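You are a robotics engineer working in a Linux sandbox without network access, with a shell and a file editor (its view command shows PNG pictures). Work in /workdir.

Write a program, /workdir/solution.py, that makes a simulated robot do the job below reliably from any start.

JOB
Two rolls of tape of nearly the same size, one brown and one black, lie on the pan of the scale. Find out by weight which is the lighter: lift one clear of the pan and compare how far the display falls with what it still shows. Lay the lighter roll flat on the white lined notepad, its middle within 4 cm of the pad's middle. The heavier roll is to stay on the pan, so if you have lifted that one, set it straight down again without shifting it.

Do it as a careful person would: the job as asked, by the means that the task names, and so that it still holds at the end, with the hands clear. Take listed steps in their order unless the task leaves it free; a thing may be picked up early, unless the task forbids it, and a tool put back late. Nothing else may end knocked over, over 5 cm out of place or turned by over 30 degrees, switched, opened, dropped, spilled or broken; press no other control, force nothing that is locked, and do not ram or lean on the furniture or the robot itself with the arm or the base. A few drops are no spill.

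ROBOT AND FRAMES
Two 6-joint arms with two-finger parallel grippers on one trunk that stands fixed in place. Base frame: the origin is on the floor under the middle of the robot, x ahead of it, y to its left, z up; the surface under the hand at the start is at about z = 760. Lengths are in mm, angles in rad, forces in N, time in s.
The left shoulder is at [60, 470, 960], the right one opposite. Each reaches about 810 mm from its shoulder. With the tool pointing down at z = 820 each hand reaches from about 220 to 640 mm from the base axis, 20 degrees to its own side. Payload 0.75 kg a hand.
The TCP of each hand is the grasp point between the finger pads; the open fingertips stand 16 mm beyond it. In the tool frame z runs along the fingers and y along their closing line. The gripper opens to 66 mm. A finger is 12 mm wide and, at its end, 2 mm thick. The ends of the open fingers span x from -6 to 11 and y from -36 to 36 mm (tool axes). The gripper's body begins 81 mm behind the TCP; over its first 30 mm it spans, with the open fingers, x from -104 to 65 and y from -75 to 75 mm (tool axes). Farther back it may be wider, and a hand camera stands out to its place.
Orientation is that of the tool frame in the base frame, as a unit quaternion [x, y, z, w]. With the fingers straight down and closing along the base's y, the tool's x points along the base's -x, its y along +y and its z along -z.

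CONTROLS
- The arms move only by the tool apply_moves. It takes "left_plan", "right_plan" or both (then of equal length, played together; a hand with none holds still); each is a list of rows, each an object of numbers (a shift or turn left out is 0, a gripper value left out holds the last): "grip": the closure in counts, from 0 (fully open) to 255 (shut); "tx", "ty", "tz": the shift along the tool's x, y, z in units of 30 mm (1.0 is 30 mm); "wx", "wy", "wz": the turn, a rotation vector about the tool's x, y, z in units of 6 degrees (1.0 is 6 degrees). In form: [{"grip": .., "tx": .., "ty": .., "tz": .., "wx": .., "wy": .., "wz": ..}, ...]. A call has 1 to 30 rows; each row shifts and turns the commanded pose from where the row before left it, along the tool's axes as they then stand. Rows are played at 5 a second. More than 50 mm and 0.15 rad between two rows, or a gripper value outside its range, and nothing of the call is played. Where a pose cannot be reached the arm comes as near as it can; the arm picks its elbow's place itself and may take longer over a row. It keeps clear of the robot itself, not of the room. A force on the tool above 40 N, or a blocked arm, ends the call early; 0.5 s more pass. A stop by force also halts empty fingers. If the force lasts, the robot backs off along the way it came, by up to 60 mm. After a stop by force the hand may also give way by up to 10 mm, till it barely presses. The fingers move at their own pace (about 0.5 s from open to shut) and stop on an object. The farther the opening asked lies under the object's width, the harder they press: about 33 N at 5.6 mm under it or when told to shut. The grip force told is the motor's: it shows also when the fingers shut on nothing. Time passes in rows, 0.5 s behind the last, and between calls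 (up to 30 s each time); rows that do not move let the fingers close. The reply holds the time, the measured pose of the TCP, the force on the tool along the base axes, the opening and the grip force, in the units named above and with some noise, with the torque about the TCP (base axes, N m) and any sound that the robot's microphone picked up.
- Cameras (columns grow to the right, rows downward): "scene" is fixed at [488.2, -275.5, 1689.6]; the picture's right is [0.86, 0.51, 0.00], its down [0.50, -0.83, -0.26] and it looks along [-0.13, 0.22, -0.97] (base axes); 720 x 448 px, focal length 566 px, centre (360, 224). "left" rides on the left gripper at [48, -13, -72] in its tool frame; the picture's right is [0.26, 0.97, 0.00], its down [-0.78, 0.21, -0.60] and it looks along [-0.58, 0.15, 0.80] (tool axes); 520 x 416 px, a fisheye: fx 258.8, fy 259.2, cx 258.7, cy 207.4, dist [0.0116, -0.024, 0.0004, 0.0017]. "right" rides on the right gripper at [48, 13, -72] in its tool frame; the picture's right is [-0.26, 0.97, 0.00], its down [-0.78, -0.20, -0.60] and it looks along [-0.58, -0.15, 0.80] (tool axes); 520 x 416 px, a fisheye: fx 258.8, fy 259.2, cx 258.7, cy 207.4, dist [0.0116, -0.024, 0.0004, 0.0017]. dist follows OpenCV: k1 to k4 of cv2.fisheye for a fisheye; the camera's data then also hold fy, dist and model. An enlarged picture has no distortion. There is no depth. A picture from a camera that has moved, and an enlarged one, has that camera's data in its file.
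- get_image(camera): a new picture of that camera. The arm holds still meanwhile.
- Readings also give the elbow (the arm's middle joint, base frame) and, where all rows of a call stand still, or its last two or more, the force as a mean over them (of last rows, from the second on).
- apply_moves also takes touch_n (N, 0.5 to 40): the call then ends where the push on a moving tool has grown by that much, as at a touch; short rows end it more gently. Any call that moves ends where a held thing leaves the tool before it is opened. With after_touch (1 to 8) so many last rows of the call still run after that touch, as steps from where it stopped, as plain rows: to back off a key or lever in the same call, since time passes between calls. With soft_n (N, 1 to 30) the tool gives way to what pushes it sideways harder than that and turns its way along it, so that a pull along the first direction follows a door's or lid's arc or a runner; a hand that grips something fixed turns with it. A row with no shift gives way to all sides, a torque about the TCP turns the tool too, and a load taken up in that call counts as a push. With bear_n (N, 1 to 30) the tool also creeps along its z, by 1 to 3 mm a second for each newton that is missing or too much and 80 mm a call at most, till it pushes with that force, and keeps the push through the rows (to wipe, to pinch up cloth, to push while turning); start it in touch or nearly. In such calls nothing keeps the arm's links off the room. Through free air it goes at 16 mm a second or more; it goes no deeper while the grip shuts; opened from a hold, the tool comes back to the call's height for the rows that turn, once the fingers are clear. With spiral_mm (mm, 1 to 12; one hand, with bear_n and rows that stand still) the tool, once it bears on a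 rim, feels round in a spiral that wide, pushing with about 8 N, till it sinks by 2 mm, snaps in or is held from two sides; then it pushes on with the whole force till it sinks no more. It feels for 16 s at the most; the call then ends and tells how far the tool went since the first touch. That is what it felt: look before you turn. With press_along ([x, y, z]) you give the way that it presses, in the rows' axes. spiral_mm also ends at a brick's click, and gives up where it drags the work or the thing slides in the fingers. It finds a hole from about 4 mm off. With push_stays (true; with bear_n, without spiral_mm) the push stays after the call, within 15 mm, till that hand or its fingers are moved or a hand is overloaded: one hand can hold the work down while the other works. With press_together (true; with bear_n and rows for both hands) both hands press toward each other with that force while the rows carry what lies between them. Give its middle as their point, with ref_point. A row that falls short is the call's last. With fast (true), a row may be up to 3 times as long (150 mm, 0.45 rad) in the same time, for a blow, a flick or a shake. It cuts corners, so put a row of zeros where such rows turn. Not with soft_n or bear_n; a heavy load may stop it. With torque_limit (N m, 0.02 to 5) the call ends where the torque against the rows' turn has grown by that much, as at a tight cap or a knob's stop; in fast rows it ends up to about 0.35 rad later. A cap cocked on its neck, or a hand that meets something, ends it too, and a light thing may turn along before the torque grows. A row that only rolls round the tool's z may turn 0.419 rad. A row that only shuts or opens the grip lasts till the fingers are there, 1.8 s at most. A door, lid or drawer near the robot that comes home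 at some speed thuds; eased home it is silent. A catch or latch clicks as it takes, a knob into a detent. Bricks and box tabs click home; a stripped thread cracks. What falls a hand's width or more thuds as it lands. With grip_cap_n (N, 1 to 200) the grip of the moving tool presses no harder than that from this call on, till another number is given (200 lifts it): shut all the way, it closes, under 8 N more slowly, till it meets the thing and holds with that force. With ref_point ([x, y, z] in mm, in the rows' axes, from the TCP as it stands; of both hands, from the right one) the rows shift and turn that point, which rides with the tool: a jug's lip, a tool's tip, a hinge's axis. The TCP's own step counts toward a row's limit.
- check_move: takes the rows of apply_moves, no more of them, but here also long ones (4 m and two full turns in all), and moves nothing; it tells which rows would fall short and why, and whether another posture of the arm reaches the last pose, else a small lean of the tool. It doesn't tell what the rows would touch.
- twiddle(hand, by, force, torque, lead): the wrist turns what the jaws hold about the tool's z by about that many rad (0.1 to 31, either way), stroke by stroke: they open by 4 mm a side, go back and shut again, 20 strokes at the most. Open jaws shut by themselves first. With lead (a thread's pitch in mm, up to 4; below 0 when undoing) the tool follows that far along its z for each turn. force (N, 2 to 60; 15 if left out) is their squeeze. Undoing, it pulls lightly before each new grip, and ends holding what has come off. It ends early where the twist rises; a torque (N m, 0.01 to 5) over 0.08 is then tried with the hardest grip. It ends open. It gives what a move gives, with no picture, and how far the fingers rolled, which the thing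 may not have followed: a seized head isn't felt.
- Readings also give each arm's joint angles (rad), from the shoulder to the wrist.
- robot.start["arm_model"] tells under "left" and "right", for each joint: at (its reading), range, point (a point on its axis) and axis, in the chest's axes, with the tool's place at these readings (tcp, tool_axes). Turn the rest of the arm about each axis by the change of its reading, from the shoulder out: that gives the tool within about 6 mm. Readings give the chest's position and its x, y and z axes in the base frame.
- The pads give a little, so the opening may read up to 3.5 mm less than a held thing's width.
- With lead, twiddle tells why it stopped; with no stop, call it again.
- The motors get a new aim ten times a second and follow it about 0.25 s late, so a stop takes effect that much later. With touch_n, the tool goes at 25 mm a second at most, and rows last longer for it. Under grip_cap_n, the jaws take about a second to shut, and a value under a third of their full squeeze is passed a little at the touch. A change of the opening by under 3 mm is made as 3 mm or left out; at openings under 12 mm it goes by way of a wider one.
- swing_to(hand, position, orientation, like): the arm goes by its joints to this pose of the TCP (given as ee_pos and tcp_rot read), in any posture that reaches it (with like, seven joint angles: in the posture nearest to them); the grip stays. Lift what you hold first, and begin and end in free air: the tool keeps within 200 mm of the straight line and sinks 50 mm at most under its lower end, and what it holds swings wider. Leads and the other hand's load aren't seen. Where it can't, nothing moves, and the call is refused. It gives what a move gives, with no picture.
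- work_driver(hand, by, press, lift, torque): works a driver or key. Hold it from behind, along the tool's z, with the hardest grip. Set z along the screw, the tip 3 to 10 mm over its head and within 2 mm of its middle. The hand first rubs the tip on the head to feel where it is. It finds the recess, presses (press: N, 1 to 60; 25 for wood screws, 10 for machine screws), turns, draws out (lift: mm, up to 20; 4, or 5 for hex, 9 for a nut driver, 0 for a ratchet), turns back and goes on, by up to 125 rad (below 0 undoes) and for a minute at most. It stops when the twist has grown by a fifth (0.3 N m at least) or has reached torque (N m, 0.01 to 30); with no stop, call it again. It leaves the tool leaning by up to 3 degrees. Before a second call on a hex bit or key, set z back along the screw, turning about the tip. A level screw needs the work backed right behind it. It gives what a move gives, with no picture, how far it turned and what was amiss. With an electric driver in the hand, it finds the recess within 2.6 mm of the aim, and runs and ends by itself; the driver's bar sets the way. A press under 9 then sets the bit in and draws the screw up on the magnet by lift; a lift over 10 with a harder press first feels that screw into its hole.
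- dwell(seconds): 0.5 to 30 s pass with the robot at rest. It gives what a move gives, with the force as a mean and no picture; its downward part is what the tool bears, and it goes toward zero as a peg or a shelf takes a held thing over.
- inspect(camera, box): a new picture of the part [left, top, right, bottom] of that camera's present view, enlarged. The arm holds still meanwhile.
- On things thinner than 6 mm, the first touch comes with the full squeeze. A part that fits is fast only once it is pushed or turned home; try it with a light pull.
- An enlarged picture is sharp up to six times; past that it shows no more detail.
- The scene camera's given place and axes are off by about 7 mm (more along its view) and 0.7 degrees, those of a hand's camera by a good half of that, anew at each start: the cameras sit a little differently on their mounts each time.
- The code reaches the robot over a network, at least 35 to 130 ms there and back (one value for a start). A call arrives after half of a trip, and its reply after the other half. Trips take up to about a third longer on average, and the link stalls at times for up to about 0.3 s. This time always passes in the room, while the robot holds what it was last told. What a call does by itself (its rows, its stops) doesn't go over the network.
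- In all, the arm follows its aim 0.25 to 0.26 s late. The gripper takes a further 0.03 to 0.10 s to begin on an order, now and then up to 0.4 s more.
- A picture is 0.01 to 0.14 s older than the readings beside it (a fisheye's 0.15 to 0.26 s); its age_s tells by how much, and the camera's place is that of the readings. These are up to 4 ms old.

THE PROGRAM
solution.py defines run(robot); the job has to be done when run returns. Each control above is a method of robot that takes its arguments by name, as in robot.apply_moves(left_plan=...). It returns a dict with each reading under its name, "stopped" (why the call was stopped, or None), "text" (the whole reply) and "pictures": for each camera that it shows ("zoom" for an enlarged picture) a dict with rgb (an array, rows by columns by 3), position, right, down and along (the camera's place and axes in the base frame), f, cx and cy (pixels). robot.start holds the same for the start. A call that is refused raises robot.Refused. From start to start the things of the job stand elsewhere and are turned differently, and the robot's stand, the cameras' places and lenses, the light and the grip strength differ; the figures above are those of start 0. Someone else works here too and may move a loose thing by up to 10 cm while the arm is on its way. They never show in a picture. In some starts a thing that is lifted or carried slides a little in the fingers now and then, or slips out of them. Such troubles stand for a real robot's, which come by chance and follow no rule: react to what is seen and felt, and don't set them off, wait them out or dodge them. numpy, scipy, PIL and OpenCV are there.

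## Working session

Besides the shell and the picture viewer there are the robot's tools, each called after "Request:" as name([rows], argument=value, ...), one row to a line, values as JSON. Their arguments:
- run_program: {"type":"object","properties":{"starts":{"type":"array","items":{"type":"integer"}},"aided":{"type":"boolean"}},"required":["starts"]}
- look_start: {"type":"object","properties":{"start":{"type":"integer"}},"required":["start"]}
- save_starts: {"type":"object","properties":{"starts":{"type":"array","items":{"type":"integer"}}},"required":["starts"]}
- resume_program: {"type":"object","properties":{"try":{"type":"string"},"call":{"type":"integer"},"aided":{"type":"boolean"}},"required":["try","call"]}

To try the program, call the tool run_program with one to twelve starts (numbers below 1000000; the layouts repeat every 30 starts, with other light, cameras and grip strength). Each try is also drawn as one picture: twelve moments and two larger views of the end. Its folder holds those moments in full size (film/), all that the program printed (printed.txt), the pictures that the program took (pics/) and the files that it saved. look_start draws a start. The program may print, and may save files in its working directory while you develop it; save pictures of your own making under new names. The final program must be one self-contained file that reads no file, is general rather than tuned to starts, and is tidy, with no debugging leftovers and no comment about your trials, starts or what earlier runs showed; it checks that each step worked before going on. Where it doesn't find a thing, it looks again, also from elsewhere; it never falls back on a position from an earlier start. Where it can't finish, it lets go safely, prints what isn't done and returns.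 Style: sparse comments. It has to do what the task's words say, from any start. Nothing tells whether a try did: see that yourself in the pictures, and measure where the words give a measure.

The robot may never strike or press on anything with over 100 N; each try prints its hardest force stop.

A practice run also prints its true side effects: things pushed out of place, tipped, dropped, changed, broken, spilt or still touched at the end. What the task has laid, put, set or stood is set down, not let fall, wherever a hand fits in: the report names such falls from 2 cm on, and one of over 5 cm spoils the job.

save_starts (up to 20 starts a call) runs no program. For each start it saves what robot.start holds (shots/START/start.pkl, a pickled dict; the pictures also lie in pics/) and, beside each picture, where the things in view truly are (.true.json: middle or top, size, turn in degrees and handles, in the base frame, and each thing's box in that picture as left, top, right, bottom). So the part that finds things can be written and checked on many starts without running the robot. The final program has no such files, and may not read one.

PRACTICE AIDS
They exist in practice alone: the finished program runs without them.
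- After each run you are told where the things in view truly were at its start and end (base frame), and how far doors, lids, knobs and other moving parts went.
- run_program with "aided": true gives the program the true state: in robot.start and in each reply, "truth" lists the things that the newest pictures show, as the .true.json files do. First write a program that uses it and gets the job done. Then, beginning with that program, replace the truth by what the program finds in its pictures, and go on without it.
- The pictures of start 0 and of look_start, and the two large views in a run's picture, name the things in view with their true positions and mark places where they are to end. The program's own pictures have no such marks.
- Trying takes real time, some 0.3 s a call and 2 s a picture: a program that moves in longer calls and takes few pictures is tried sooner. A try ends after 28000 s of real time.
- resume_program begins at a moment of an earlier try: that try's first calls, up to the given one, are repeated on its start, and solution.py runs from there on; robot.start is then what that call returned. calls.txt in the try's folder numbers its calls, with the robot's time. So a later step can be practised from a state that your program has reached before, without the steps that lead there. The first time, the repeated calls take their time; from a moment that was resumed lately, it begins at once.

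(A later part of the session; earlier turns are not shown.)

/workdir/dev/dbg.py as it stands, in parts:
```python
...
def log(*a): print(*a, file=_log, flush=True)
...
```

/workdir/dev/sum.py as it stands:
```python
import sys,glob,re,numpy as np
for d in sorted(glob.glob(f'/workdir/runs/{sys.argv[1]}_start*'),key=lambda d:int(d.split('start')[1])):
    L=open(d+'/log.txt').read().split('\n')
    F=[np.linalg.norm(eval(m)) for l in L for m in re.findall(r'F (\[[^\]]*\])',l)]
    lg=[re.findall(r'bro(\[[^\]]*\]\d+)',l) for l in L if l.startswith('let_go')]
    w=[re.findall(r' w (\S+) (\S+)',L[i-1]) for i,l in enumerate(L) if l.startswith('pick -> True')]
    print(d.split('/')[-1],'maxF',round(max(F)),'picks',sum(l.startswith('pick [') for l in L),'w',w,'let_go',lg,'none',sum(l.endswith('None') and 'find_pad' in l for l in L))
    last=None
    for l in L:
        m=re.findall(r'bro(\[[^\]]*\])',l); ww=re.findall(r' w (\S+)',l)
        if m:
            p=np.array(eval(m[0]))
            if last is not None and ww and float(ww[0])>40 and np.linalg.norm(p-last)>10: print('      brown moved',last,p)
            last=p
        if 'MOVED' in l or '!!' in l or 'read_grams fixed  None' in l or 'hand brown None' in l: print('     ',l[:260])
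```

Request:
run_program(starts=[1020,1021,1022,1023,1024,1025,1026,1027,1028,1029,1030,1031], aided=true)

```text
start 1020: the program ran to its end; ended at 55 s after 45 calls; force stops 0; side effects: none; picture: runs/023_start1020/film.png
truly, at the start (base frame, mm): brown parcel tape middle [540.0, -203.0, 889.0], turned -90.0 degrees; dispatch pad middle [411.0, -22.0, 764.0], turned -89.0 degrees; parcel scale tare button middle [396.0, -343.0, 824.0], slid to -0.0 (shut 0.0, open 2.0); duct tape middle [540.0, -363.0, 889.0], turned -90.0 degrees; amber parcel tape middle [368.0, 279.0, 782.0], turned -90.0 degrees; parcel scale middle [540.0, -283.0, 970.0], turned -90.0 degrees; shipping label middle [555.0, 65.0, 761.0], its own corners [[514.0, 2.0, 761.0], [590.0, -2.0, 761.0], [596.0, 128.0, 761.0], [520.0, 132.0, 761.0]], 100% lying open; mat grip pack middle [513.0, 251.0, 776.0], turned -93.0 degrees; mat grip pack middle [511.0, 296.0, 776.0], turned -93.0 degrees; black divider board middle [522.0, 347.0, 835.0], turned -112.0 degrees
truly, at the end (base frame, mm): brown parcel tape middle [407.0, -26.0, 792.0], turned -82.0 degrees; dispatch pad middle [411.0, -22.0, 764.0], turned -89.0 degrees; parcel scale tare button middle [396.0, -343.0, 824.0], slid to -0.0 (shut 0.0, open 2.0); yellow parcel tape middle [386.0, 384.0, 784.0], turned -90.0 degrees; duct tape middle [540.0, -363.0, 889.0], turned -90.0 degrees; black divider board middle [522.0, 347.0, 835.0], turned -112.0 degrees; amber parcel tape middle [368.0, 279.0, 782.0], turned -90.0 degrees; mat grip pack middle [521.0, 340.0, 776.0], turned -93.0 degrees
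truly, parts that move: parcel scale tare button slides from 0 (shut) to 2 (open) mm: -0 at the start, -0 to -0 on the way, -0 at the end; top drawer unit drawer slides from 0 (shut) to 455 (open) mm: 0 at the start, 0 to 0 on the way, 0 at the end
The brown roll weighs 200 g and the black roll 240 g.
The brown roll lies 6 mm from the notepad's middle.
The black roll lies on the pan.

start 1021: the program ran to its end; ended at 62 s after 48 calls; force stops 0; side effects: none; picture: runs/023_start1021/film.png
truly, at the start (base frame, mm): brown parcel tape middle [540.0, -326.0, 889.0], turned -90.0 degrees; dispatch pad middle [414.0, -32.0, 764.0], turned -167.0 degrees; parcel scale tare button middle [396.0, -466.0, 824.0], slid to -0.0 (shut 0.0, open 2.0); duct tape middle [540.0, -486.0, 889.0], turned -90.0 degrees; parcel scale middle [540.0, -406.0, 970.0], turned -90.0 degrees; shipping label middle [555.0, 115.0, 761.0], its own corners [[514.0, 52.0, 761.0], [590.0, 48.0, 761.0], [596.0, 178.0, 761.0], [520.0, 182.0, 761.0]], 100% lying open; amber parcel tape middle [368.0, 329.0, 782.0], turned -90.0 degrees
truly, at the end (base frame, mm): brown parcel tape middle [404.0, -28.0, 792.0], turned -69.0 degrees; dispatch pad middle [414.0, -32.0, 764.0], turned -167.0 degrees; parcel scale tare button middle [396.0, -466.0, 824.0], slid to -0.0 (shut 0.0, open 2.0); duct tape middle [540.0, -486.0, 889.0], turned -90.0 degrees; amber parcel tape middle [368.0, 329.0, 782.0], turned -90.0 degrees; parcel scale middle [540.0, -406.0, 970.0], turned -90.0 degrees
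truly, parts that move: parcel scale tare button slides from 0 (shut) to 2 (open) mm: -0 at the start, -0 to -0 on the way, -0 at the end; top drawer unit drawer slides from 0 (shut) to 455 (open) mm: 0 at the start, 0 to 0 on the way, 0 at the end; stapler arm turns from 0 (shut) to 9 (open) degrees: -0 at the start, -0 to -0 on the way, -0 at the end
The brown roll weighs 200 g and the black roll 240 g.
The brown roll lies 11 mm from the notepad's middle.
The black roll lies on the pan.

start 1022: the program ran to its end; ended at 58 s after 49 calls; force stops 0; side effects: none; picture: runs/023_start1022/film.png
truly, at the start (base frame, mm): brown parcel tape middle [490.0, -321.0, 889.0], turned -90.0 degrees; dispatch pad middle [440.0, -38.0, 764.0], turned 79.0 degrees; duct tape middle [490.0, -481.0, 889.0], turned -90.0 degrees; parcel scale tare button middle [346.0, -461.0, 824.0], slid to -0.0 (shut 0.0, open 2.0); parcel scale middle [490.0, -401.0, 970.0], turned -90.0 degrees; shipping label middle [505.0, 115.0, 761.0], its own corners [[464.0, 52.0, 761.0], [540.0, 48.0, 761.0], [546.0, 178.0, 761.0], [470.0, 182.0, 761.0]], 100% lying open; amber parcel tape middle [318.0, 329.0, 782.0], turned -90.0 degrees; mat grip pack middle [463.0, 301.0, 776.0], turned -93.0 degrees
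truly, at the end (base frame, mm): brown parcel tape middle [431.0, -37.0, 792.0], turned -69.0 degrees; dispatch pad middle [440.0, -38.0, 764.0], turned 79.0 degrees; parcel scale tare button middle [346.0, -461.0, 824.0], slid to -0.0 (shut 0.0, open 2.0); duct tape middle [490.0, -481.0, 889.0], turned -90.0 degrees; parcel scale middle [490.0, -401.0, 970.0], turned -90.0 degrees; amber parcel tape middle [318.0, 329.0, 782.0], turned -90.0 degrees; mat grip pack middle [461.0, 346.0, 776.0], turned -93.0 degrees; black grip box middle [497.0, 367.0, 797.0], turned -93.0 degrees; mat grip pack middle [469.0, 345.0, 768.0], turned -93.0 degrees; mat grip pack middle [463.0, 301.0, 776.0], turned -93.0 degrees
truly, parts that move: parcel scale tare button slides from 0 (shut) to 2 (open) mm: -0 at the start, -0 to -0 on the way, -0 at the end; stapler arm turns from 0 (shut) to 9 (open) degrees: -0 at the start, -0 to -0 on the way, -0 at the end
The brown roll weighs 200 g and the black roll 240 g.
The brown roll lies 10 mm from the notepad's middle.
The black roll lies on the pan.

start 1023: the program ran to its end; ended at 61 s after 48 calls; force stops 0; side effects: none; picture: runs/023_start1023/film.png
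truly, at the start (base frame, mm): brown parcel tape middle [440.0, -100.0, 889.0], turned -90.0 degrees; dispatch pad middle [310.0, 110.0, 764.0], turned -90.0 degrees; parcel scale tare button middle [296.0, -240.0, 824.0], slid to -0.0 (shut 0.0, open 2.0); duct tape middle [440.0, -260.0, 889.0], turned -90.0 degrees; parcel scale middle [440.0, -180.0, 970.0], turned -90.0 degrees; shipping label middle [455.0, 115.0, 761.0], its own corners [[414.0, 52.0, 761.0], [490.0, 48.0, 761.0], [496.0, 178.0, 761.0], [420.0, 182.0, 761.0]], 100% lying open; amber parcel tape middle [268.0, 329.0, 782.0], turned -90.0 degrees; mat grip pack middle [413.0, 301.0, 776.0], turned -93.0 degrees; black divider board middle [422.0, 397.0, 835.0], turned -112.0 degrees; mat grip pack middle [411.0, 346.0, 776.0], turned -93.0 degrees; mat grip pack middle [419.0, 345.0, 768.0], turned -93.0 degrees; black grip box middle [447.0, 367.0, 797.0], turned -93.0 degrees; mat grip pack middle [421.0, 390.0, 776.0], turned -93.0 degrees; yellow parcel tape middle [286.0, 434.0, 784.0], turned -90.0 degrees; mat grip pack middle [417.0, 390.0, 768.0], turned -93.0 degrees; orange crayon marker middle [509.0, 356.0, 774.0], turned 177.0 degrees
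truly, at the end (base frame, mm): brown parcel tape middle [305.0, 105.0, 792.0], turned -38.0 degrees; dispatch pad middle [310.0, 110.0, 764.0], turned -90.0 degrees; yellow parcel tape middle [286.0, 434.0, 784.0], turned -90.0 degrees; black divider board middle [422.0, 397.0, 835.0], turned -112.0 degrees; mat grip pack middle [421.0, 390.0, 776.0], turned -93.0 degrees; amber parcel tape middle [268.0, 329.0, 782.0], turned -90.0 degrees; mat grip pack middle [417.0, 390.0, 768.0], turned -93.0 degrees; black grip box middle [447.0, 367.0, 797.0], turned -93.0 degrees; duct tape middle [440.0, -260.0, 889.0], turned -90.0 degrees; mat grip pack middle [411.0, 346.0, 776.0], turned -93.0 degrees; mat grip pack middle [419.0, 345.0, 768.0], turned -93.0 degrees; parcel scale tare button middle [296.0, -240.0, 824.0], slid to -0.0 (shut 0.0, open 2.0); mat grip pack middle [413.0, 301.0, 776.0], turned -93.0 degrees; orange crayon marker middle [509.0, 356.0, 774.0], turned 177.0 degrees; small white box middle [577.0, 443.0, 774.0], turned -94.0 degrees; grey doormat middle [519.0, 806.0, 775.0], its own corners [[134.0, 1101.0, 730.0], [130.0, 583.0, 731.0], [913.0, 526.0, 778.0], [929.0, 1011.0, 778.0]], 100% lying open
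truly, parts that move: parcel scale tare button slides from 0 (shut) to 2 (open) mm: -0 at the start, -0 to -0 on the way, -0 at the end
The brown roll weighs 200 g and the black roll 240 g.
The brown roll lies 7 mm from the notepad's middle.
The black roll lies on the pan.

start 1024: the program ran to its end; ended at 64 s after 53 calls; force stops 0; side effects: none; picture: runs/023_start1024/film.png
truly, at the start (base frame, mm): brown parcel tape middle [490.0, -222.0, 889.0], turned -90.0 degrees; dispatch pad middle [371.0, -18.0, 764.0], turned 144.0 degrees; parcel scale tare button middle [346.0, -362.0, 824.0], slid to -0.0 (shut 0.0, open 2.0); shipping label middle [505.0, 65.0, 761.0], its own corners [[464.0, 2.0, 761.0], [540.0, -2.0, 761.0], [546.0, 128.0, 761.0], [470.0, 132.0, 761.0]], 100% lying open; amber parcel tape middle [318.0, 279.0, 782.0], turned -90.0 degrees; duct tape middle [490.0, -382.0, 889.0], turned -90.0 degrees; parcel scale middle [490.0, -302.0, 970.0], turned -90.0 degrees; mat grip pack middle [463.0, 251.0, 776.0], turned -93.0 degrees; mat grip pack middle [459.0, 251.0, 768.0], turned -93.0 degrees; mat grip pack middle [461.0, 296.0, 776.0], turned -93.0 degrees; black divider board middle [472.0, 347.0, 835.0], turned -112.0 degrees; mat grip pack middle [469.0, 295.0, 768.0], turned -93.0 degrees
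truly, at the end (base frame, mm): brown parcel tape middle [365.0, -17.0, 792.0], turned -62.0 degrees; dispatch pad middle [371.0, -18.0, 764.0], turned 144.0 degrees; parcel scale tare button middle [346.0, -362.0, 824.0], slid to -0.0 (shut 0.0, open 2.0); duct tape middle [490.0, -382.0, 889.0], turned -90.0 degrees; yellow parcel tape middle [336.0, 384.0, 784.0], turned -90.0 degrees; black divider board middle [472.0, 347.0, 835.0], turned -112.0 degrees; amber parcel tape middle [318.0, 279.0, 782.0], turned -90.0 degrees; mat grip pack middle [471.0, 340.0, 776.0], turned -93.0 degrees; mat grip pack middle [467.0, 340.0, 768.0], turned -93.0 degrees; parcel scale middle [490.0, -302.0, 970.0], turned -90.0 degrees; mat grip pack middle [461.0, 296.0, 776.0], turned -93.0 degrees; black grip box middle [497.0, 317.0, 797.0], turned -93.0 degrees; mat grip pack middle [469.0, 295.0, 768.0], turned -93.0 degrees
truly, parts that move: parcel scale tare button slides from 0 (shut) to 2 (open) mm: -0 at the start, -0 to -0 on the way, -0 at the end
The brown roll weighs 200 g and the black roll 240 g.
The brown roll lies 6 mm from the notepad's middle.
The black roll lies on the pan.

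start 1025: the program ran to its end; ended at 65 s after 54 calls; force stops 0; side effects: none; picture: runs/023_start1025/film.png
truly, at the start (base frame, mm): brown parcel tape middle [490.0, -215.0, 889.0], turned -90.0 degrees; dispatch pad middle [340.0, -15.0, 764.0], turned 140.0 degrees; duct tape middle [490.0, -375.0, 889.0], turned -90.0 degrees; parcel scale tare button middle [346.0, -355.0, 824.0], slid to -0.0 (shut 0.0, open 2.0); parcel scale middle [490.0, -295.0, 970.0], turned -90.0 degrees; shipping label middle [505.0, 65.0, 761.0], its own corners [[464.0, 2.0, 761.0], [540.0, -2.0, 761.0], [546.0, 128.0, 761.0], [470.0, 132.0, 761.0]], 100% lying open; amber parcel tape middle [318.0, 279.0, 782.0], turned -90.0 degrees; mat grip pack middle [463.0, 251.0, 776.0], turned -93.0 degrees; mat grip pack middle [461.0, 296.0, 776.0], turned -93.0 degrees; black divider board middle [472.0, 347.0, 835.0], turned -112.0 degrees; mat grip pack middle [469.0, 295.0, 768.0], turned -93.0 degrees
truly, at the end (base frame, mm): brown parcel tape middle [334.0, -7.0, 792.0], turned -77.0 degrees; dispatch pad middle [341.0, -13.0, 764.0], turned 141.0 degrees; parcel scale tare button middle [346.0, -355.0, 824.0], slid to -0.0 (shut 0.0, open 2.0); duct tape middle [490.0, -375.0, 889.0], turned -90.0 degrees; yellow parcel tape middle [336.0, 384.0, 784.0], turned -90.0 degrees; black divider board middle [472.0, 347.0, 835.0], turned -112.0 degrees; amber parcel tape middle [318.0, 279.0, 782.0], turned -90.0 degrees; mat grip pack middle [471.0, 340.0, 776.0], turned -93.0 degrees; mat grip pack middle [467.0, 340.0, 768.0], turned -93.0 degrees; parcel scale middle [490.0, -295.0, 970.0], turned -90.0 degrees; mat grip pack middle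 [461.0, 296.0, 776.0], turned -93.0 degrees; black grip box middle [497.0, 317.0, 797.0], turned -93.0 degrees; mat grip pack middle [469.0, 295.0, 768.0], turned -93.0 degrees
truly, parts that move: parcel scale tare button slides from 0 (shut) to 2 (open) mm: -0 at the start, -0 to -0 on the way, -0 at the end
The brown roll weighs 200 g and the black roll 240 g.
The brown roll lies 10 mm from the notepad's middle.
The black roll lies on the pan.

start 1026: the program ran to its end; ended at 65 s after 49 calls; force stops 0; side effects: none; picture: runs/023_start1026/film.png
truly, at the start (base frame, mm): brown parcel tape middle [540.0, -186.0, 889.0], turned -90.0 degrees; dispatch pad middle [352.0, -9.0, 764.0], turned 177.0 degrees; parcel scale tare button middle [396.0, -326.0, 824.0], slid to -0.0 (shut 0.0, open 2.0); duct tape middle [540.0, -346.0, 889.0], turned -90.0 degrees; parcel scale middle [540.0, -266.0, 970.0], turned -90.0 degrees; amber parcel tape middle [368.0, 279.0, 782.0], turned -90.0 degrees; shipping label middle [555.0, 65.0, 761.0], its own corners [[514.0, 2.0, 761.0], [590.0, -2.0, 761.0], [596.0, 128.0, 761.0], [520.0, 132.0, 761.0]], 100% lying open; mat grip pack middle [513.0, 251.0, 776.0], turned -93.0 degrees
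truly, at the end (base frame, mm): brown parcel tape middle [353.0, -10.0, 792.0], turned -62.0 degrees; dispatch pad middle [352.0, -9.0, 764.0], turned 177.0 degrees; parcel scale tare button middle [396.0, -326.0, 824.0], slid to -0.0 (shut 0.0, open 2.0); yellow parcel tape middle [386.0, 384.0, 784.0], turned -90.0 degrees; duct tape middle [540.0, -346.0, 889.0], turned -90.0 degrees; black divider board middle [522.0, 347.0, 835.0], turned -111.0 degrees; amber parcel tape middle [368.0, 279.0, 782.0], turned -90.0 degrees; mat grip pack middle [521.0, 340.0, 776.0], turned -93.0 degrees
truly, parts that move: parcel scale tare button slides from 0 (shut) to 2 (open) mm: -0 at the start, -0 to -0 on the way, -0 at the end; top drawer unit drawer slides from 0 (shut) to 455 (open) mm: 0 at the start, 0 to 0 on the way, 0 at the end
The brown roll weighs 200 g and the black roll 240 g.
The brown roll lies 2 mm from the notepad's middle.
The black roll lies on the pan.

start 1027: the program ran to its end; ended at 62 s after 48 calls; force stops 0; side effects: none; picture: runs/023_start1027/film.png
truly, at the start (base frame, mm): brown parcel tape middle [590.0, -167.0, 889.0], turned -90.0 degrees; dispatch pad middle [429.0, 20.0, 764.0], turned 19.0 degrees; parcel scale tare button middle [446.0, -307.0, 824.0], slid to -0.0 (shut 0.0, open 2.0); duct tape middle [590.0, -327.0, 889.0], turned -90.0 degrees; parcel scale middle [590.0, -247.0, 970.0], turned -90.0 degrees; amber parcel tape middle [418.0, 329.0, 782.0], turned -90.0 degrees
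truly, at the end (base frame, mm): brown parcel tape middle [434.0, 17.0, 792.0], turned -69.0 degrees; dispatch pad middle [429.0, 20.0, 764.0], turned 19.0 degrees; yellow parcel tape middle [436.0, 434.0, 784.0], turned -90.0 degrees; parcel scale tare button middle [446.0, -307.0, 824.0], slid to -0.0 (shut 0.0, open 2.0); amber parcel tape middle [418.0, 329.0, 782.0], turned -90.0 degrees; black divider board middle [572.0, 397.0, 835.0], turned -112.0 degrees; duct tape middle [590.0, -327.0, 889.0], turned -90.0 degrees; mat grip pack middle [571.0, 390.0, 776.0], turned -93.0 degrees
truly, parts that move: parcel scale tare button slides from 0 (shut) to 2 (open) mm: -0 at the start, -0 to -0 on the way, -0 at the end; top drawer unit drawer slides from 0 (shut) to 455 (open) mm: 0 at the start, 0 to 0 on the way, 0 at the end
The brown roll weighs 200 g and the black roll 240 g.
The brown roll lies 4 mm from the notepad's middle.
The black roll lies on the pan.

start 1028: the program ran to its end; ended at 58 s after 48 calls; force stops 0; side effects: none; picture: runs/023_start1028/film.png
truly, at the start (base frame, mm): brown parcel tape middle [440.0, -220.0, 889.0], turned -90.0 degrees; dispatch pad middle [319.0, -26.0, 764.0], turned -42.0 degrees; duct tape middle [440.0, -380.0, 889.0], turned -90.0 degrees; parcel scale middle [440.0, -300.0, 970.0], turned -90.0 degrees; parcel scale tare button middle [296.0, -360.0, 824.0], slid to -0.0 (shut 0.0, open 2.0); shipping label middle [505.0, 115.0, 761.0], its own corners [[464.0, 52.0, 761.0], [540.0, 48.0, 761.0], [546.0, 178.0, 761.0], [470.0, 182.0, 761.0]], 100% lying open; amber parcel tape middle [318.0, 329.0, 782.0], turned -90.0 degrees; mat grip pack middle [463.0, 301.0,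 776.0], turned -93.0 degrees
truly, at the end (base frame, mm): brown parcel tape middle [319.0, -16.0, 792.0], turned -55.0 degrees; dispatch pad middle [319.0, -26.0, 764.0], turned -42.0 degrees; duct tape middle [440.0, -380.0, 889.0], turned -90.0 degrees; yellow parcel tape middle [336.0, 434.0, 784.0], turned -90.0 degrees; parcel scale tare button middle [296.0, -360.0, 824.0], slid to -0.0 (shut 0.0, open 2.0); black divider board middle [472.0, 397.0, 835.0], turned -111.0 degrees; amber parcel tape middle [318.0, 329.0, 782.0], turned -90.0 degrees; mat grip pack middle [471.0, 390.0, 776.0], turned -93.0 degrees; mat grip pack middle [467.0, 390.0, 768.0], turned -93.0 degrees; parcel scale middle [440.0, -300.0, 970.0], turned -90.0 degrees; mat grip pack middle [461.0, 346.0, 776.0], turned -93.0 degrees; black grip box middle [497.0, 367.0, 797.0], turned -93.0 degrees; mat grip pack middle [469.0, 345.0, 768.0], turned -93.0 degrees; mat grip pack middle [463.0, 301.0, 776.0], turned -93.0 degrees
truly, parts that move: parcel scale tare button slides from 0 (shut) to 2 (open) mm: -0 at the start, -0 to -0 on the way, -0 at the end
The brown roll weighs 200 g and the black roll 240 g.
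The brown roll lies 10 mm from the notepad's middle.
The black roll lies on the pan.

start 1029: the program ran to its end; ended at 81 s after 59 calls; force stops 0; side effects: none; picture: runs/023_start1029/film.png
truly, at the start (base frame, mm): brown parcel tape middle [490.0, -218.0, 889.0], turned -90.0 degrees; dispatch pad middle [347.0, -34.0, 764.0], turned 106.0 degrees; duct tape middle [490.0, -378.0, 889.0], turned -90.0 degrees; parcel scale tare button middle [346.0, -358.0, 824.0], slid to -0.0 (shut 0.0, open 2.0); parcel scale middle [490.0, -298.0, 970.0], turned -90.0 degrees; shipping label middle [505.0, 65.0, 761.0], its own corners [[464.0, 2.0, 761.0], [540.0, -2.0, 761.0], [546.0, 128.0, 761.0], [470.0, 132.0, 761.0]], 100% lying open; amber parcel tape middle [318.0, 279.0, 782.0], turned -90.0 degrees; mat grip pack middle [463.0, 251.0, 776.0], turned -93.0 degrees; mat grip pack middle [461.0, 296.0, 776.0], turned -93.0 degrees; black divider board middle [472.0, 347.0, 835.0], turned -112.0 degrees; mat grip pack middle [469.0, 295.0, 768.0], turned -93.0 degrees
truly, at the end (base frame, mm): brown parcel tape middle [348.0, -36.0, 792.0], turned -103.0 degrees; dispatch pad middle [347.0, -34.0, 764.0], turned 106.0 degrees; parcel scale tare button middle [346.0, -358.0, 824.0], slid to -0.0 (shut 0.0, open 2.0); duct tape middle [490.0, -378.0, 889.0], turned -90.0 degrees; yellow parcel tape middle [336.0, 384.0, 784.0], turned -90.0 degrees; black divider board middle [472.0, 347.0, 835.0], turned -112.0 degrees; parcel scale middle [490.0, -298.0, 970.0], turned -90.0 degrees; amber parcel tape middle [318.0, 279.0, 782.0], turned -90.0 degrees; mat grip pack middle [471.0, 340.0, 776.0], turned -93.0 degrees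; mat grip pack middle [467.0, 340.0, 768.0], turned -93.0 degrees; mat grip pack middle [461.0, 296.0, 776.0], turned -93.0 degrees; black grip box middle [497.0, 317.0, 797.0], turned -93.0 degrees
truly, parts that move: parcel scale tare button slides from 0 (shut) to 2 (open) mm: -0 at the start, -0 to -0 on the way, -0 at the end
The brown roll weighs 200 g and the black roll 240 g.
The brown roll lies 2 mm from the notepad's middle.
The black roll lies on the pan.

start 1030: the program ran to its end; ended at 61 s after 48 calls; force stops 0; side effects: none; picture: runs/023_start1030/film.png
truly, at the start (base frame, mm): brown parcel tape middle [490.0, -296.0, 889.0], turned -90.0 degrees; dispatch pad middle [414.0, -55.0, 764.0], turned 20.0 degrees; duct tape middle [490.0, -456.0, 889.0], turned -90.0 degrees; parcel scale middle [490.0, -376.0, 970.0], turned -90.0 degrees; parcel scale tare button middle [346.0, -436.0, 824.0], slid to -0.0 (shut 0.0, open 2.0); shipping label middle [505.0, 115.0, 761.0], its own corners [[464.0, 52.0, 761.0], [540.0, 48.0, 761.0], [546.0, 178.0, 761.0], [470.0, 182.0, 761.0]], 100% lying open; amber parcel tape middle [318.0, 329.0, 782.0], turned -90.0 degrees; mat grip pack middle [463.0, 301.0, 776.0], turned -93.0 degrees
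truly, at the end (base frame, mm): brown parcel tape middle [415.0, -44.0, 792.0], turned -53.0 degrees; dispatch pad middle [414.0, -55.0, 764.0], turned 20.0 degrees; parcel scale tare button middle [346.0, -436.0, 824.0], slid to -0.0 (shut 0.0, open 2.0); duct tape middle [490.0, -456.0, 889.0], turned -90.0 degrees; yellow parcel tape middle [336.0, 434.0, 784.0], turned -90.0 degrees; black divider board middle [472.0, 397.0, 835.0], turned -112.0 degrees; amber parcel tape middle [318.0, 329.0, 782.0], turned -90.0 degrees; parcel scale middle [490.0, -376.0, 970.0], turned -90.0 degrees; mat grip pack middle [471.0, 390.0, 776.0], turned -93.0 degrees; mat grip pack middle [467.0, 390.0, 768.0], turned -93.0 degrees; mat grip pack middle [461.0, 346.0, 776.0], turned -93.0 degrees; black grip box middle [497.0, 367.0, 797.0], turned -93.0 degrees; mat grip pack middle [469.0, 345.0, 768.0], turned -93.0 degrees; mat grip pack middle [463.0, 301.0, 776.0], turned -93.0 degrees
truly, parts that move: parcel scale tare button slides from 0 (shut) to 2 (open) mm: -0 at the start, -0 to -0 on the way, -0 at the end
The brown roll weighs 200 g and the black roll 240 g.
The brown roll lies 12 mm from the notepad's middle.
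The black roll lies on the pan.

start 1031: the program ran to its end; ended at 67 s after 50 calls; force stops 0; side effects: none; picture: runs/023_start1031/film.png
truly, at the start (base frame, mm): brown parcel tape middle [490.0, -147.0, 889.0], turned -90.0 degrees; dispatch pad middle [346.0, 54.0, 764.0], turned -114.0 degrees; duct tape middle [490.0, -307.0, 889.0], turned -90.0 degrees; parcel scale tare button middle [346.0, -287.0, 824.0], slid to -0.0 (shut 0.0, open 2.0); parcel scale middle [490.0, -227.0, 970.0], turned -90.0 degrees; amber parcel tape middle [318.0, 329.0, 782.0], turned -90.0 degrees; shipping label middle [505.0, 115.0, 761.0], its own corners [[464.0, 52.0, 761.0], [540.0, 48.0, 761.0], [546.0, 178.0, 761.0], [470.0, 182.0, 761.0]], 100% lying open; mat grip pack middle [463.0, 301.0, 776.0], turned -93.0 degrees; mat grip pack middle [459.0, 301.0, 768.0], turned -93.0 degrees; mat grip pack middle [461.0, 346.0, 776.0], turned -93.0 degrees; black divider board middle [472.0, 397.0, 835.0], turned -112.0 degrees
truly, at the end (base frame, mm): brown parcel tape middle [344.0, 56.0, 792.0], turned -86.0 degrees; dispatch pad middle [346.0, 54.0, 764.0], turned -114.0 degrees; yellow parcel tape middle [336.0, 434.0, 784.0], turned -90.0 degrees; black divider board middle [472.0, 397.0, 835.0], turned -112.0 degrees; parcel scale tare button middle [346.0, -287.0, 824.0], slid to -0.0 (shut 0.0, open 2.0); duct tape middle [490.0, -307.0, 889.0], turned -90.0 degrees; amber parcel tape middle [318.0, 329.0, 782.0], turned -90.0 degrees; mat grip pack middle [471.0, 390.0, 776.0], turned -93.0 degrees; mat grip pack middle [467.0, 390.0, 768.0], turned -93.0 degrees; mat grip pack middle [461.0, 346.0, 776.0], turned -93.0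 degrees; black grip box middle [497.0, 367.0, 797.0], turned -93.0 degrees; mat grip pack middle [463.0, 301.0, 776.0], turned -93.0 degrees; mat grip pack middle [459.0, 301.0, 768.0], turned -93.0 degrees
truly, parts that move: parcel scale tare button slides from 0 (shut) to 2 (open) mm: -0 at the start, -0 to -0 on the way, -0 at the end
The brown roll weighs 200 g and the black roll 240 g.
The brown roll lies 4 mm from the notepad's middle.
The black roll lies on the pan.
```

```bash
cd /workdir; python3 dev/sum.py 023 | cut -c1-200; grep -l "left the tool" runs/*/log.txt; grep -h "left the tool" runs/016_start41/log.txt | cut -c1-200; grep -B3 -A3 "left the tool" runs/016_start41/log.txt | cut -c1-200
```

```text
023_start1020 maxF 21 picks 1 w [[('19.5', '25.1')]] let_go [['[409, -23, 793]1']] none 0
023_start1021 maxF 21 picks 1 w [[('19.8', '33.1')]] let_go [['[404, -28, 793]1']] none 0
023_start1022 maxF 22 picks 1 w [[('19.8', '33.0')]] let_go [['[432, -36, 793]2']] none 0
023_start1023 maxF 31 picks 1 w [[('18.8', '30.9')]] let_go [['[306, 105, 793]1']] none 0
023_start1024 maxF 25 picks 2 w [[('19.7', '33.0')]] let_go [['[366, -17, 792]0']] none 0
      brown moved [ 490 -222  889] [ 549 -208  889]
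023_start1025 maxF 23 picks 2 w [[('18.1', '33.0')]] let_go [['[335, -7, 795]3']] none 0
      brown moved [ 490 -215  889] [ 548 -234  889]
023_start1026 maxF 19 picks 1 w [[('20.8', '25.2')]] let_go [['[354, -8, 799]8']] none 0
023_start1027 maxF 31 picks 1 w [[('19.7', '21.6')]] let_go [['[434, 17, 793]1']] none 0
023_start1028 maxF 22 picks 1 w [[('17.3', '20.0')]] let_go [['[320, -14, 795]3']] none 0
023_start1029 maxF 23 picks 2 w [[('19.8', '24.0')]] let_go [['[348, -36, 794]3']] none 0
      brown moved [ 490 -218  889] [ 562 -223  889]
023_start1030 maxF 24 picks 2 w [[('16.1', '32.8')]] let_go [['[415, -44, 792]0']] none 0
      brown moved [ 490 -296  889] [ 462 -339  889]
023_start1031 maxF 31 picks 2 w [[('18.3', '33.1')]] let_go [['[345, 56, 793]1']] none 0
      brown moved [ 490 -147  889] [ 533 -181  889]
      brown moved [ 533 -181  889] [ 550 -194  889]
runs/016_start41/log.txt
runs/020_start19/log.txt
runs/021_start8/log.txt
  !! stopped in row 3 (right hand): the held thing left the tool; the commanded pose is now the measured one []
  read_grams fixed  240
  read_grams fixed  240
grams -> 240
  !! stopped in row 3 (right hand): the held thing left the tool; the commanded pose is now the measured one []
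  t29.0 r to [ 527.  -135.3  935.9] err [0.9 0.4 7. ]  F [-2.1, -0.9, -1.2] w 0.0 22.7 bro[557, -161, 889]0 duc[490, -307, 889]0 dis[346, 54, 764]0
grams [] bro[557, -161, 889]0 duc[490, -307, 889]0 dis[346, 54, 764]0
  read_grams fixed  440
```

```bash
cd /workdir; grep -B9 -A5 "left the tool" runs/021_start8/log.txt | sed 's/duc\[[^]]*\][0-9]*//' | cut -c1-190; echo; grep -B14 -A2 "left the tool" runs/016_start41/log.txt | sed 's/duc\[[^]]*\][0-9]*//' | cut -c1-170 | grep -v grams; grep -E "pick ->" -B1 runs/02[0-3]*/log.txt | grep -oE "^runs/[0-9]+_start[0-9]+|w [0-9.]+ [0-9.]+" | paste - - | awk '{print $1,$4}' | grep -v '^ ' | sort -k2 -n | head -20 | tr '\n' ';'
```

```text
  read_grams fixed  240
  read_grams fixed  240
grams -> 240
grams_left -> 240
weigh -> brown
deliver ['brown'] bro[528, -249, 900]0  dis[319, -26, 764]0
  t42.3 l to [ 279.9  560.1 1070.1] err [-1.8  1.9 -2.2] [-1.  -0.  -0.3] F [-7.5, -4.9, -5.8] w 66.0 0.0 bro[529, -249, 902]0  dis[319, -26, 764]0
  find_pad fixed  (array([339.6, -32.7, 751.9]), np.float64(1.1), array([-0.1,  0.3]))
carry [] bro[529, -249, 902]0  dis[319, -26, 764]0
  !! stopped in row 6 (right hand): the held thing left the tool; the commanded pose is now the measured one []
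  t44.9 r to [ 502.7 -221.3  995.7] err [  0.9   0.2 -20.1]  F [9.1, 3.6, 5.1] w 0.0 16.7 bro[527, -242, 889]0  dis[319, -26, 764]0
set_down [] bro[527, -242, 889]0  dis[319, -26, 764]0
let_go [] bro[527, -242, 889]0  dis[319, -26, 764]0
  t46.0 r to [ 503.6 -221.1 1015.6] err [-0.4 -1.   5.8]  F [0.5, 0.0, -8.2] w 0.0 17.3 bro[527, -242, 889]0  dis[319, -26, 764]0
set_down -> False

  t16.4 r to [ 496.5 -177.1 1021.9] err [ 1.6 -2.6  1.3] [ 0.1 -0.2 -0.2] F [-1.3, -0.9, -8.8] w 50.1 0.0 bro[564, -157, 889]0  dis[346, 54, 764]0
  find_roll hand brown (array([ 562.2, -166.9,  920.8]), 0.78, array([ 0.6, -0.6]))
  find_roll hand black None
  t18.1 r to [ 525.4 -138.9  959. ] err [ 0.  -1.4 -0.6] [ 0.   0.3 -0.4] F [-16.4, -10.9, -3.2] w 50.1 0.0 bro[564, -157, 889]0  dis[346, 54, 764]0
  find_roll hand brown (array([ 563.8, -166.9,  917.1]), 0.79, array([-0.2, -0.2]))
approach -> 0.8898267749068631
  t21.6 r to [ 527.8 -137.7  900.9] err [-1.2  2.1 -0.9] [ 0.2 -0.   0.2] F [3.9, 2.6, 6.6] w 50.1 0.1 bro[564, -157, 889]0  dis[346, 54, 764]0
   opening 0 18.3 [ 526.2 -135.1  899.6] bro[556, -165, 889]0  dis[346, 54, 764]0
  t24.4 r to [ 526.2 -135.1  929.6] err [ 0.1 -0.7 -5.2] [-0.5  0.7  0.2] F [-1.1, -0.4, -12.0] w 18.3 30.7 bro[557, -166, 914]1  dis[346, 54, 764]0
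pick -> True
  !! stopped in row 3 (right hand): the held thing left the tool; the commanded pose is now the measured one []
  t29.0 r to [ 527.  -135.3  935.9] err [0.9 0.4 7. ]  F [-2.1, -0.9, -1.2] w 0.0 22.7 bro[557, -161, 889]0  dis[346, 54, 764]0
runs/020_start11 ;runs/020_start19 ;runs/020_start19 ;runs/020_start19 ;runs/020_start3 ;runs/021_start4 ;runs/021_start5 ;runs/021_start6 ;runs/021_start6 ;runs/021_start7 ;runs/021_start7 ;runs/021_start7 ;runs/021_start7 ;runs/021_start7 ;runs/021_start7 0.0;runs/021_start8 ;runs/021_start8 ;runs/021_start9 ;runs/021_start9 ;runs/021_start9 ;
```

```bash
cd /workdir; sed -n '/^pick/,/left the tool/p' runs/021_start8/log.txt | sed 's/duc\[[^]]*\][0-9]*//; s/dis\[.*//' | cut -c1-170 | grep -v 'read_grams\|^grams '
```

```text
pick ['brown'] bro[440, -220, 889]0  
approach [] bro[440, -220, 889]0  
  t19.9 r to [ 368.2 -214.5 1008.9] err [-1.9  1.3  1.5] [-0.2 -0.3  0.2] F [-10.1, -10.8, -3.8] w 50.1 0.1 bro[440, -220, 889]0  
  find_roll hand brown (array([ 447. , -230.4,  894.9]), 0.89, array([-1.5,  4.8]))
shift_scene [array([21. , -1.5, -0. ])] bro[440, -220, 889]0  
  find_roll hand black (array([ 448.4, -390.6,  899.2]), 0.53, array([-1.3,  4.7]))
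  t21.8 r to [ 431.2 -188.7  940.6] err [ 0.5  1.1 -0.4] [-0.1 -0.2  0. ] F [-12.7, -9.1, -1.6] w 50.1 0.0 bro[489, -242, 889]0  
  find_roll hand brown (array([ 495.7, -248.1,  899.4]), 0.73, array([0.4, 1. ]))
pick -> False
pick ['brown'] bro[489, -242, 889]0  
approach [] bro[489, -242, 889]0  
  t23.7 r to [ 428.7 -241.5 1004.9] err [0.3 0.4 0.4] [ 0.2 -0.2 -0.1] F [-0.4, 0.3, -9.2] w 50.1 0.0 bro[511, -252, 889]0  
  find_roll hand brown (array([ 525. , -262.1,  907.4]), 0.83, array([ 1. , -0.3]))
  find_roll hand black None
  t25.5 r to [ 496.7 -226.8  946.2] err [ 0.4 -0.4 -1.1] [0.1 0.3 0.2] F [-17.3, -7.3, -2.1] w 50.1 0.0 bro[511, -252, 889]0  
  find_roll hand brown (array([ 528.8, -258.6,  901.4]), 0.84, array([0.4, 0. ]))
approach -> 0.6440856845578136
  t29.0 r to [ 501.1 -222.   885.7] err [ 0.6 -0.5 -1.9] [-0.1  0.3 -0.1] F [2.4, 1.3, 6.7] w 50.1 0.1 bro[511, -252, 889]0  
   opening 0 19.4 [ 501.2 -221.   883.3] bro[522, -252, 890]1  
  t31.7 r to [ 501.2 -221.   913.3] err [ 0.3 -1.3 -5.9] [-0.3  0.7 -0.5] F [1.1, -0.1, -11.4] w 19.4 21.3 bro[522, -253, 915]1  
pick -> True
grams_left [] bro[522, -253, 915]1  
  t35.3 r to [ 501.9 -222.   919.4] err [-1.2 -0.5  0.1]  F [-0.1, -0.2, -11.8] w 17.9 22.0 bro[526, -250, 897]0  
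grams_left -> 240
weigh -> brown
deliver ['brown'] bro[528, -249, 900]0  
  t42.3 l to [ 279.9  560.1 1070.1] err [-1.8  1.9 -2.2] [-1.  -0.  -0.3] F [-7.5, -4.9, -5.8] w 66.0 0.0 bro[529, -249, 902]0  
  find_pad fixed  (array([339.6, -32.7, 751.9]), np.float64(1.1), array([-0.1,  0.3]))
carry [] bro[529, -249, 902]0  
  !! stopped in row 6 (right hand): the held thing left the tool; the commanded pose is now the measured one []
pick ['brown'] bro[527, -242, 889]0  
approach [] bro[527, -242, 889]0  
  t54.9 r to [ 474.  -263.8 1010.3] err [-2.8  3.2 -0.3] [0.1 0.1 0.1] F [-14.5, -6.2, -4.9] w 50.2 0.1 bro[527, -242, 889]0  
  find_roll hand brown (array([ 542.6, -234.6,  906.8]), 0.74, array([ 0.9, -0.4]))
shift_scene [array([ 1.2, 13.5, -0. ])] bro[527, -242, 889]0  
  find_roll hand black None
  t56.5 r to [ 504.2 -209.6  944.9] err [-0.9  2.  -0.1] [-0.1  0.1  0.1] F [-16.2, -9.1, -2.2] w 50.2 0.0 bro[527, -242, 889]0  
  find_roll hand brown (array([ 542.5, -241.3,  903.5]), 0.87, array([-0.4, -0.1]))
approach -> 0.9529689895835266
  t60.0 r to [ 504.8 -214.3  887.2] err [-0.2  0.9 -1.4] [ 0.3 -0.1 -0. ] F [3.6, 1.3, 6.0] w 50.2 0.1 bro[527, -242, 889]0  
   opening 0 20.4 [ 504.2 -213.7  884.7] bro[532, -241, 889]1  
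  t62.7 r to [ 504.2 -213.7  914.7] err [-0.3 -2.4 -5.8] [-0.4  0.5 -0.3] F [-1.6, -0.2, -12.2] w 19.6 21.5 bro[533, -242, 913]1  
pick -> True
  find_pad fixed  (array([341.8, -18.8, 748.6]), np.float64(1.09), array([-0.1,  0.3]))
carry [] bro[533, -242, 913]1  
  t65.7 r to [ 503.9 -216.1  997.2] err [ 0.1 -1.5  0.1]  F [0.8, -0.6, -11.7] w 19.6 22.2 bro[533, -242, 1002]1  
  t68.5 r to [ 408.7 -100.   997.3] err [ 0.2  1.3 10. ] [ 0.8 -1.1 -0.4] F [-5.1, -5.6, -9.6] w 18.5 21.5 bro[433, -120, 1009]16  
INJECT slip 0.5
  t73.5 r to [313.4  17.5 997.3] err [-0.4 -0.   1.6] [-0.2 -0.8  0.2] F [-8.0, -21.7, -5.5] w 0.0 15.5 bro[381, 96, 784]0  
set_down [] bro[381, 96, 784]0  
let_go [] bro[381, 96, 784]0  
  t74.7 r to [ 313.    17.5 1038.9] err [ 0.6 -0.3 -2.6]  F [-8.5, -20.0, -8.8] w 0.0 15.3 bro[381, 96, 784]0  
set_down -> False
carry -> False
  t79.5 r to [ 279.9 -559.9 1070.1] err [1.6 1.7 1.1] [ 1.4 -1.   1. ] F [-8.1, 3.7, -9.6] w 0.0 15.2 bro[381, 96, 784]0  
search_roll ['brown'] bro[381, 96, 784]0  
  find_roll fixed brown None
  find_roll fixed brown (array([398.2,  98.7, 805.1]), 0.9, array([ 0.1, -0.1]))
search_pad [] bro[381, 96, 784]0  
  find_pad fixed  (array([341.9, -18.8, 748.3]), np.float64(1.09), array([-0. ,  0.2]))
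pick ['brown'] bro[381, 96, 784]0  
approach [] bro[381, 96, 784]0  
  t84.6 l to [ 398.6  166.7 1000. ] err [-9.4 -9.3  6.2] [-1.  -0.1 -0.7] F [-9.5, 7.4, -1.5] w 50.1 0.1 bro[381, 96, 784]0  
  t86.1 l to [398.6 166.7 909.1] err [-4.8 -2.7 -3. ] [-0.1  0.5 -0.6] F [0.8, -1.5, 6.1] w 50.1 0.1 bro[381, 96, 784]0  
  find_roll hand brown (array([382.6,  89.3, 810.9]), 0.93, array([-3.4,  1. ]))
shift_scene [array([-13.8,  -3.6,   0. ])] bro[381, 96, 784]0  
  find_roll hand black None
  t87.7 l to [418.4 126.2 845.5] err [-2.8 -4.4  0.4] [-0.2  0.2 -0.2] F [-8.7, 8.7, 3.5] w 50.1 0.1 bro[381, 96, 784]0  
  find_roll hand brown (array([387.3,  91.1, 806.2]), 0.84, array([-0.3,  0.1]))
approach -> -0.8320573958434008
  t91.0 l to [421.5 122.4 790. ] err [-5.  -1.5 -1.8] [ 0.4  0.4 -0.3] F [-1.4, 0.7, 5.6] w 50.1 0.1 bro[381, 96, 784]0  
   opening 0 18.3 [418.7 120.7 788.5] bro[376, 94, 786]2  
  t93.8 l to [418.7 120.7 818.5] err [ 1.   0.8 -1.8] [0.5 0.2 0.1] F [3.3, -2.1, -10.9] w 16.8 22.2 bro[381, 89, 788]2  
pick -> True
  find_pad fixed  (array([325.8, -25.6, 748.5]), np.float64(1.1), array([-0. ,  0.2]))
carry [] bro[381, 89, 788]2  
  t95.5 l to [419.7 121.5 830. ] err [ 1.6 -0.6  0.9]  F [-0.1, 0.2, -11.3] w 16.6 21.6 bro[383, 89, 802]2  
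  t98.1 l to [366.5  -3.8 830.9] err [-1.8 -2.2 -0.2] [ 0.2 -0.1 -0.3] F [-10.0, 14.5, 0.5] w 16.5 21.9 bro[321, -27, 800]3  
set_down [] bro[321, -27, 800]3  
  t99.0 l to [366.5  -3.8 828. ] err [-1.7 -1.6 -0.6] [-0.2 -0.2 -0.3] F [3.0, -5.7, 4.5] w 16.2 22.2 bro[321, -27, 795]4  
   step gap [-3.4 -6.4 13. ] F [0.5, -2.7, 6.7] bro[321, -27, 795]3  
   step gap [-2.6 -7.  14.9] F [1.3, -0.9, 7.5] bro[322, -28, 793]2  
   step gap [-2.  -7.5 17.4] F [0.8, -1.9, 9.8] bro[322, -28, 792]0  
   step gap [-1.7 -7.9 21.3] F [-4.5, 5.8, 13.2] bro[322, -28, 792]0  
   step gap [-1.8 -7.6  9.8] F [-0.1, 0.2, 1.1] bro[322, -28, 792]0  
let_go [] bro[322, -28, 792]0  
   opening 50.0 50.3 [365.2  -3.3 820.5] bro[322, -28, 792]0  
  t107.7 l to [365.2  -3.3 890.5] err [ 1.4 -0.7  2.8]  F [0.6, -0.3, -8.9] w 50.3 0.0 bro[322, -28, 792]0  
set_down -> True
carry -> True
  t109.5 l to [ 366.6   -4.  1000. ] err [0.6 0.6 0.4]  F [1.6, -0.8, -7.2] w 50.3 0.1 bro[322, -28, 792]0  
  t114.3 l to [ 279.9  560.1 1070.1] err [-4.   0.6 -3. ] [-1.8  0.4 -0.2] F [-6.6, -4.7, -7.3] w 50.3 0.1 bro[322, -28, 792]0  
search_roll ['brown'] bro[322, -28, 792]0  
  find_roll fixed brown None
  find_roll fixed brown (array([327.4, -25.8, 809. ]), 0.79, array([-0.1,  0.1]))
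search_pad [] bro[322, -28, 792]0  
  find_pad fixed  (array([326.1, -25.5, 747.4]), np.float64(1.06), array([-0. ,  0.2]))
search_roll ['black'] bro[322, -28, 792]0  
  find_roll fixed black (array([ 443.6, -376.9,  903.1]), 0.84, array([-0. ,  0.2]))
```

```bash
cd /workdir; cat > dev/t16.py <<'EOF'
import glob,re,numpy as np,sys
def vec(s): return np.array([float(v) for v in s.replace(',',' ').split()])
holds=0; rel0=[]
for d in sorted(sum((glob.glob(f'/workdir/runs/{p}_start*') for p in sys.argv[1:]),[])):
    try: L=open(d+'/log.txt').read().split('\n')
    except: continue
    base=None; name='bro'
    for l in L:
        if l.startswith('pick ['): name='bro' if 'brown' in l[:16] else 'duc'
        b=re.findall(name+r'\[([^\]]*)\](\d+)',l)
        if not b: continue
        r,t=vec(b[0][0]),int(b[0][1])
        if 'opening 0 ' in l:
            h=vec(re.findall(r'\[([^\]]*)\]',l)[0]); w=float(l.split()[2]); base=(h[2]-r[2]) if 12<w<30 else None; holds+=base is not None; last=0; side=None; lt=t
            if base is not None: rel0.append(base)
        elif l.startswith(('let_go','INJECT')): base=None
        elif base is not None and re.match(r'  t\S+ [lr] to',l):
            s=l.split()[1]; side=side or s
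            if s!=side: continue
            a,e=re.findall(r'\[([^\]]*)\]',l)[:2]; h=vec(a)+vec(e); w=re.findall(r' w (\S+) (\S+)',l)[0]
            rel=h[2]-r[2]-base
            if abs(rel-last)>5.5 and abs(t-lt)<4 or float(w[0])<12: print(d[14:],l.split()[0],'slide',round(last),'->',round(rel),'tilt',lt,t,'w',w,'roll z',r[2])
            last,lt=rel,t
            if float(w[0])<12: base=None
print(holds,'holds; tcp above roll centre at closing',np.mean(rel0),np.std(rel0))
EOF
python3 dev/t16.py '01[0-9]' '02[0-9]'
```

```text
011_start19 t19.9 slide 0 -> 28 tilt 1 0 w ('16.4', '19.9') roll z 890.0
011_start19 t34.9 slide 27 -> 34 tilt 0 2 w ('16.4', '20.4') roll z 895.0
016_start41 t29.0 slide 0 -> 43 tilt 1 0 w ('0.0', '22.7') roll z 889.0
017_start41 t18.9 slide 0 -> 28 tilt 0 1 w ('16.2', '30.6') roll z 890.0
018_start12 t71.0 slide 0 -> 8 tilt 2 3 w ('21.7', '24.1') roll z 990.0
020_start19 t47.3 slide 0 -> 43 tilt 1 0 w ('0.0', '11.7') roll z 889.0
020_start19 t77.3 slide 28 -> 48 tilt 0 0 w ('0.0', '15.3') roll z 889.0
021_start4 t48.7 slide 1 -> 52 tilt 0 0 w ('0.0', '25.9') roll z 889.0
021_start5 t38.0 slide -1 -> 118 tilt 1 93 w ('0.0', '23.1') roll z 816.0
021_start6 t45.8 slide -1 -> 208 tilt 1 0 w ('0.0', '24.5') roll z 792.0
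021_start7 t37.2 slide 0 -> 145 tilt 1 7 w ('0.0', '22.9') roll z 790.0
021_start8 t35.3 slide -1 -> 29 tilt 1 0 w ('17.9', '22.0') roll z 897.0
021_start8 t44.9 slide 29 -> 93 tilt 0 0 w ('0.0', '16.7') roll z 889.0
021_start8 t73.5 slide 3 -> 219 tilt 16 0 w ('0.0', '15.5') roll z 784.0
021_start8 t93.8 slide 0 -> 26 tilt 2 2 w ('16.8', '22.2') roll z 788.0
021_start9 t39.1 slide -1 -> 140 tilt 1 7 w ('0.0', '22.1') roll z 791.0
022_start10 t46.9 slide 1 -> 208 tilt 8 174 w ('0.0', '17.5') roll z 790.0
022_start13 t44.5 slide -1 -> 221 tilt 14 5 w ('0.0', '24.8') roll z 789.0
022_start15 t39.3 slide 1 -> 144 tilt 0 5 w ('0.0', '23.8') roll z 789.0
022_start16 t45.6 slide 0 -> 141 tilt 2 0 w ('0.0', '26.2') roll z 792.0
022_start17 t45.9 slide 0 -> 103 tilt 1 0 w ('0.0', '25.6') roll z 889.0
022_start18 t48.3 slide 1 -> 209 tilt 1 175 w ('0.0', '24.7') roll z 789.0
022_start20 t40.0 slide -1 -> 114 tilt 1 90 w ('0.0', '25.7') roll z 815.0
022_start21 t39.5 slide -1 -> 142 tilt 2 180 w ('0.0', '18.8') roll z 792.0
022_start7 t36.5 slide -1 -> 104 tilt 1 76 w ('0.0', '23.0') roll z 820.0
022_start9 t39.5 slide 0 -> 140 tilt 1 180 w ('0.0', '22.8') roll z 792.0
023_start1030 t23.3 slide 0 -> 24 tilt 1 1 w ('16.1', '32.8') roll z 895.0
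99 holds; tcp above roll centre at closing 1.5595959595959559 5.938215886742366
```

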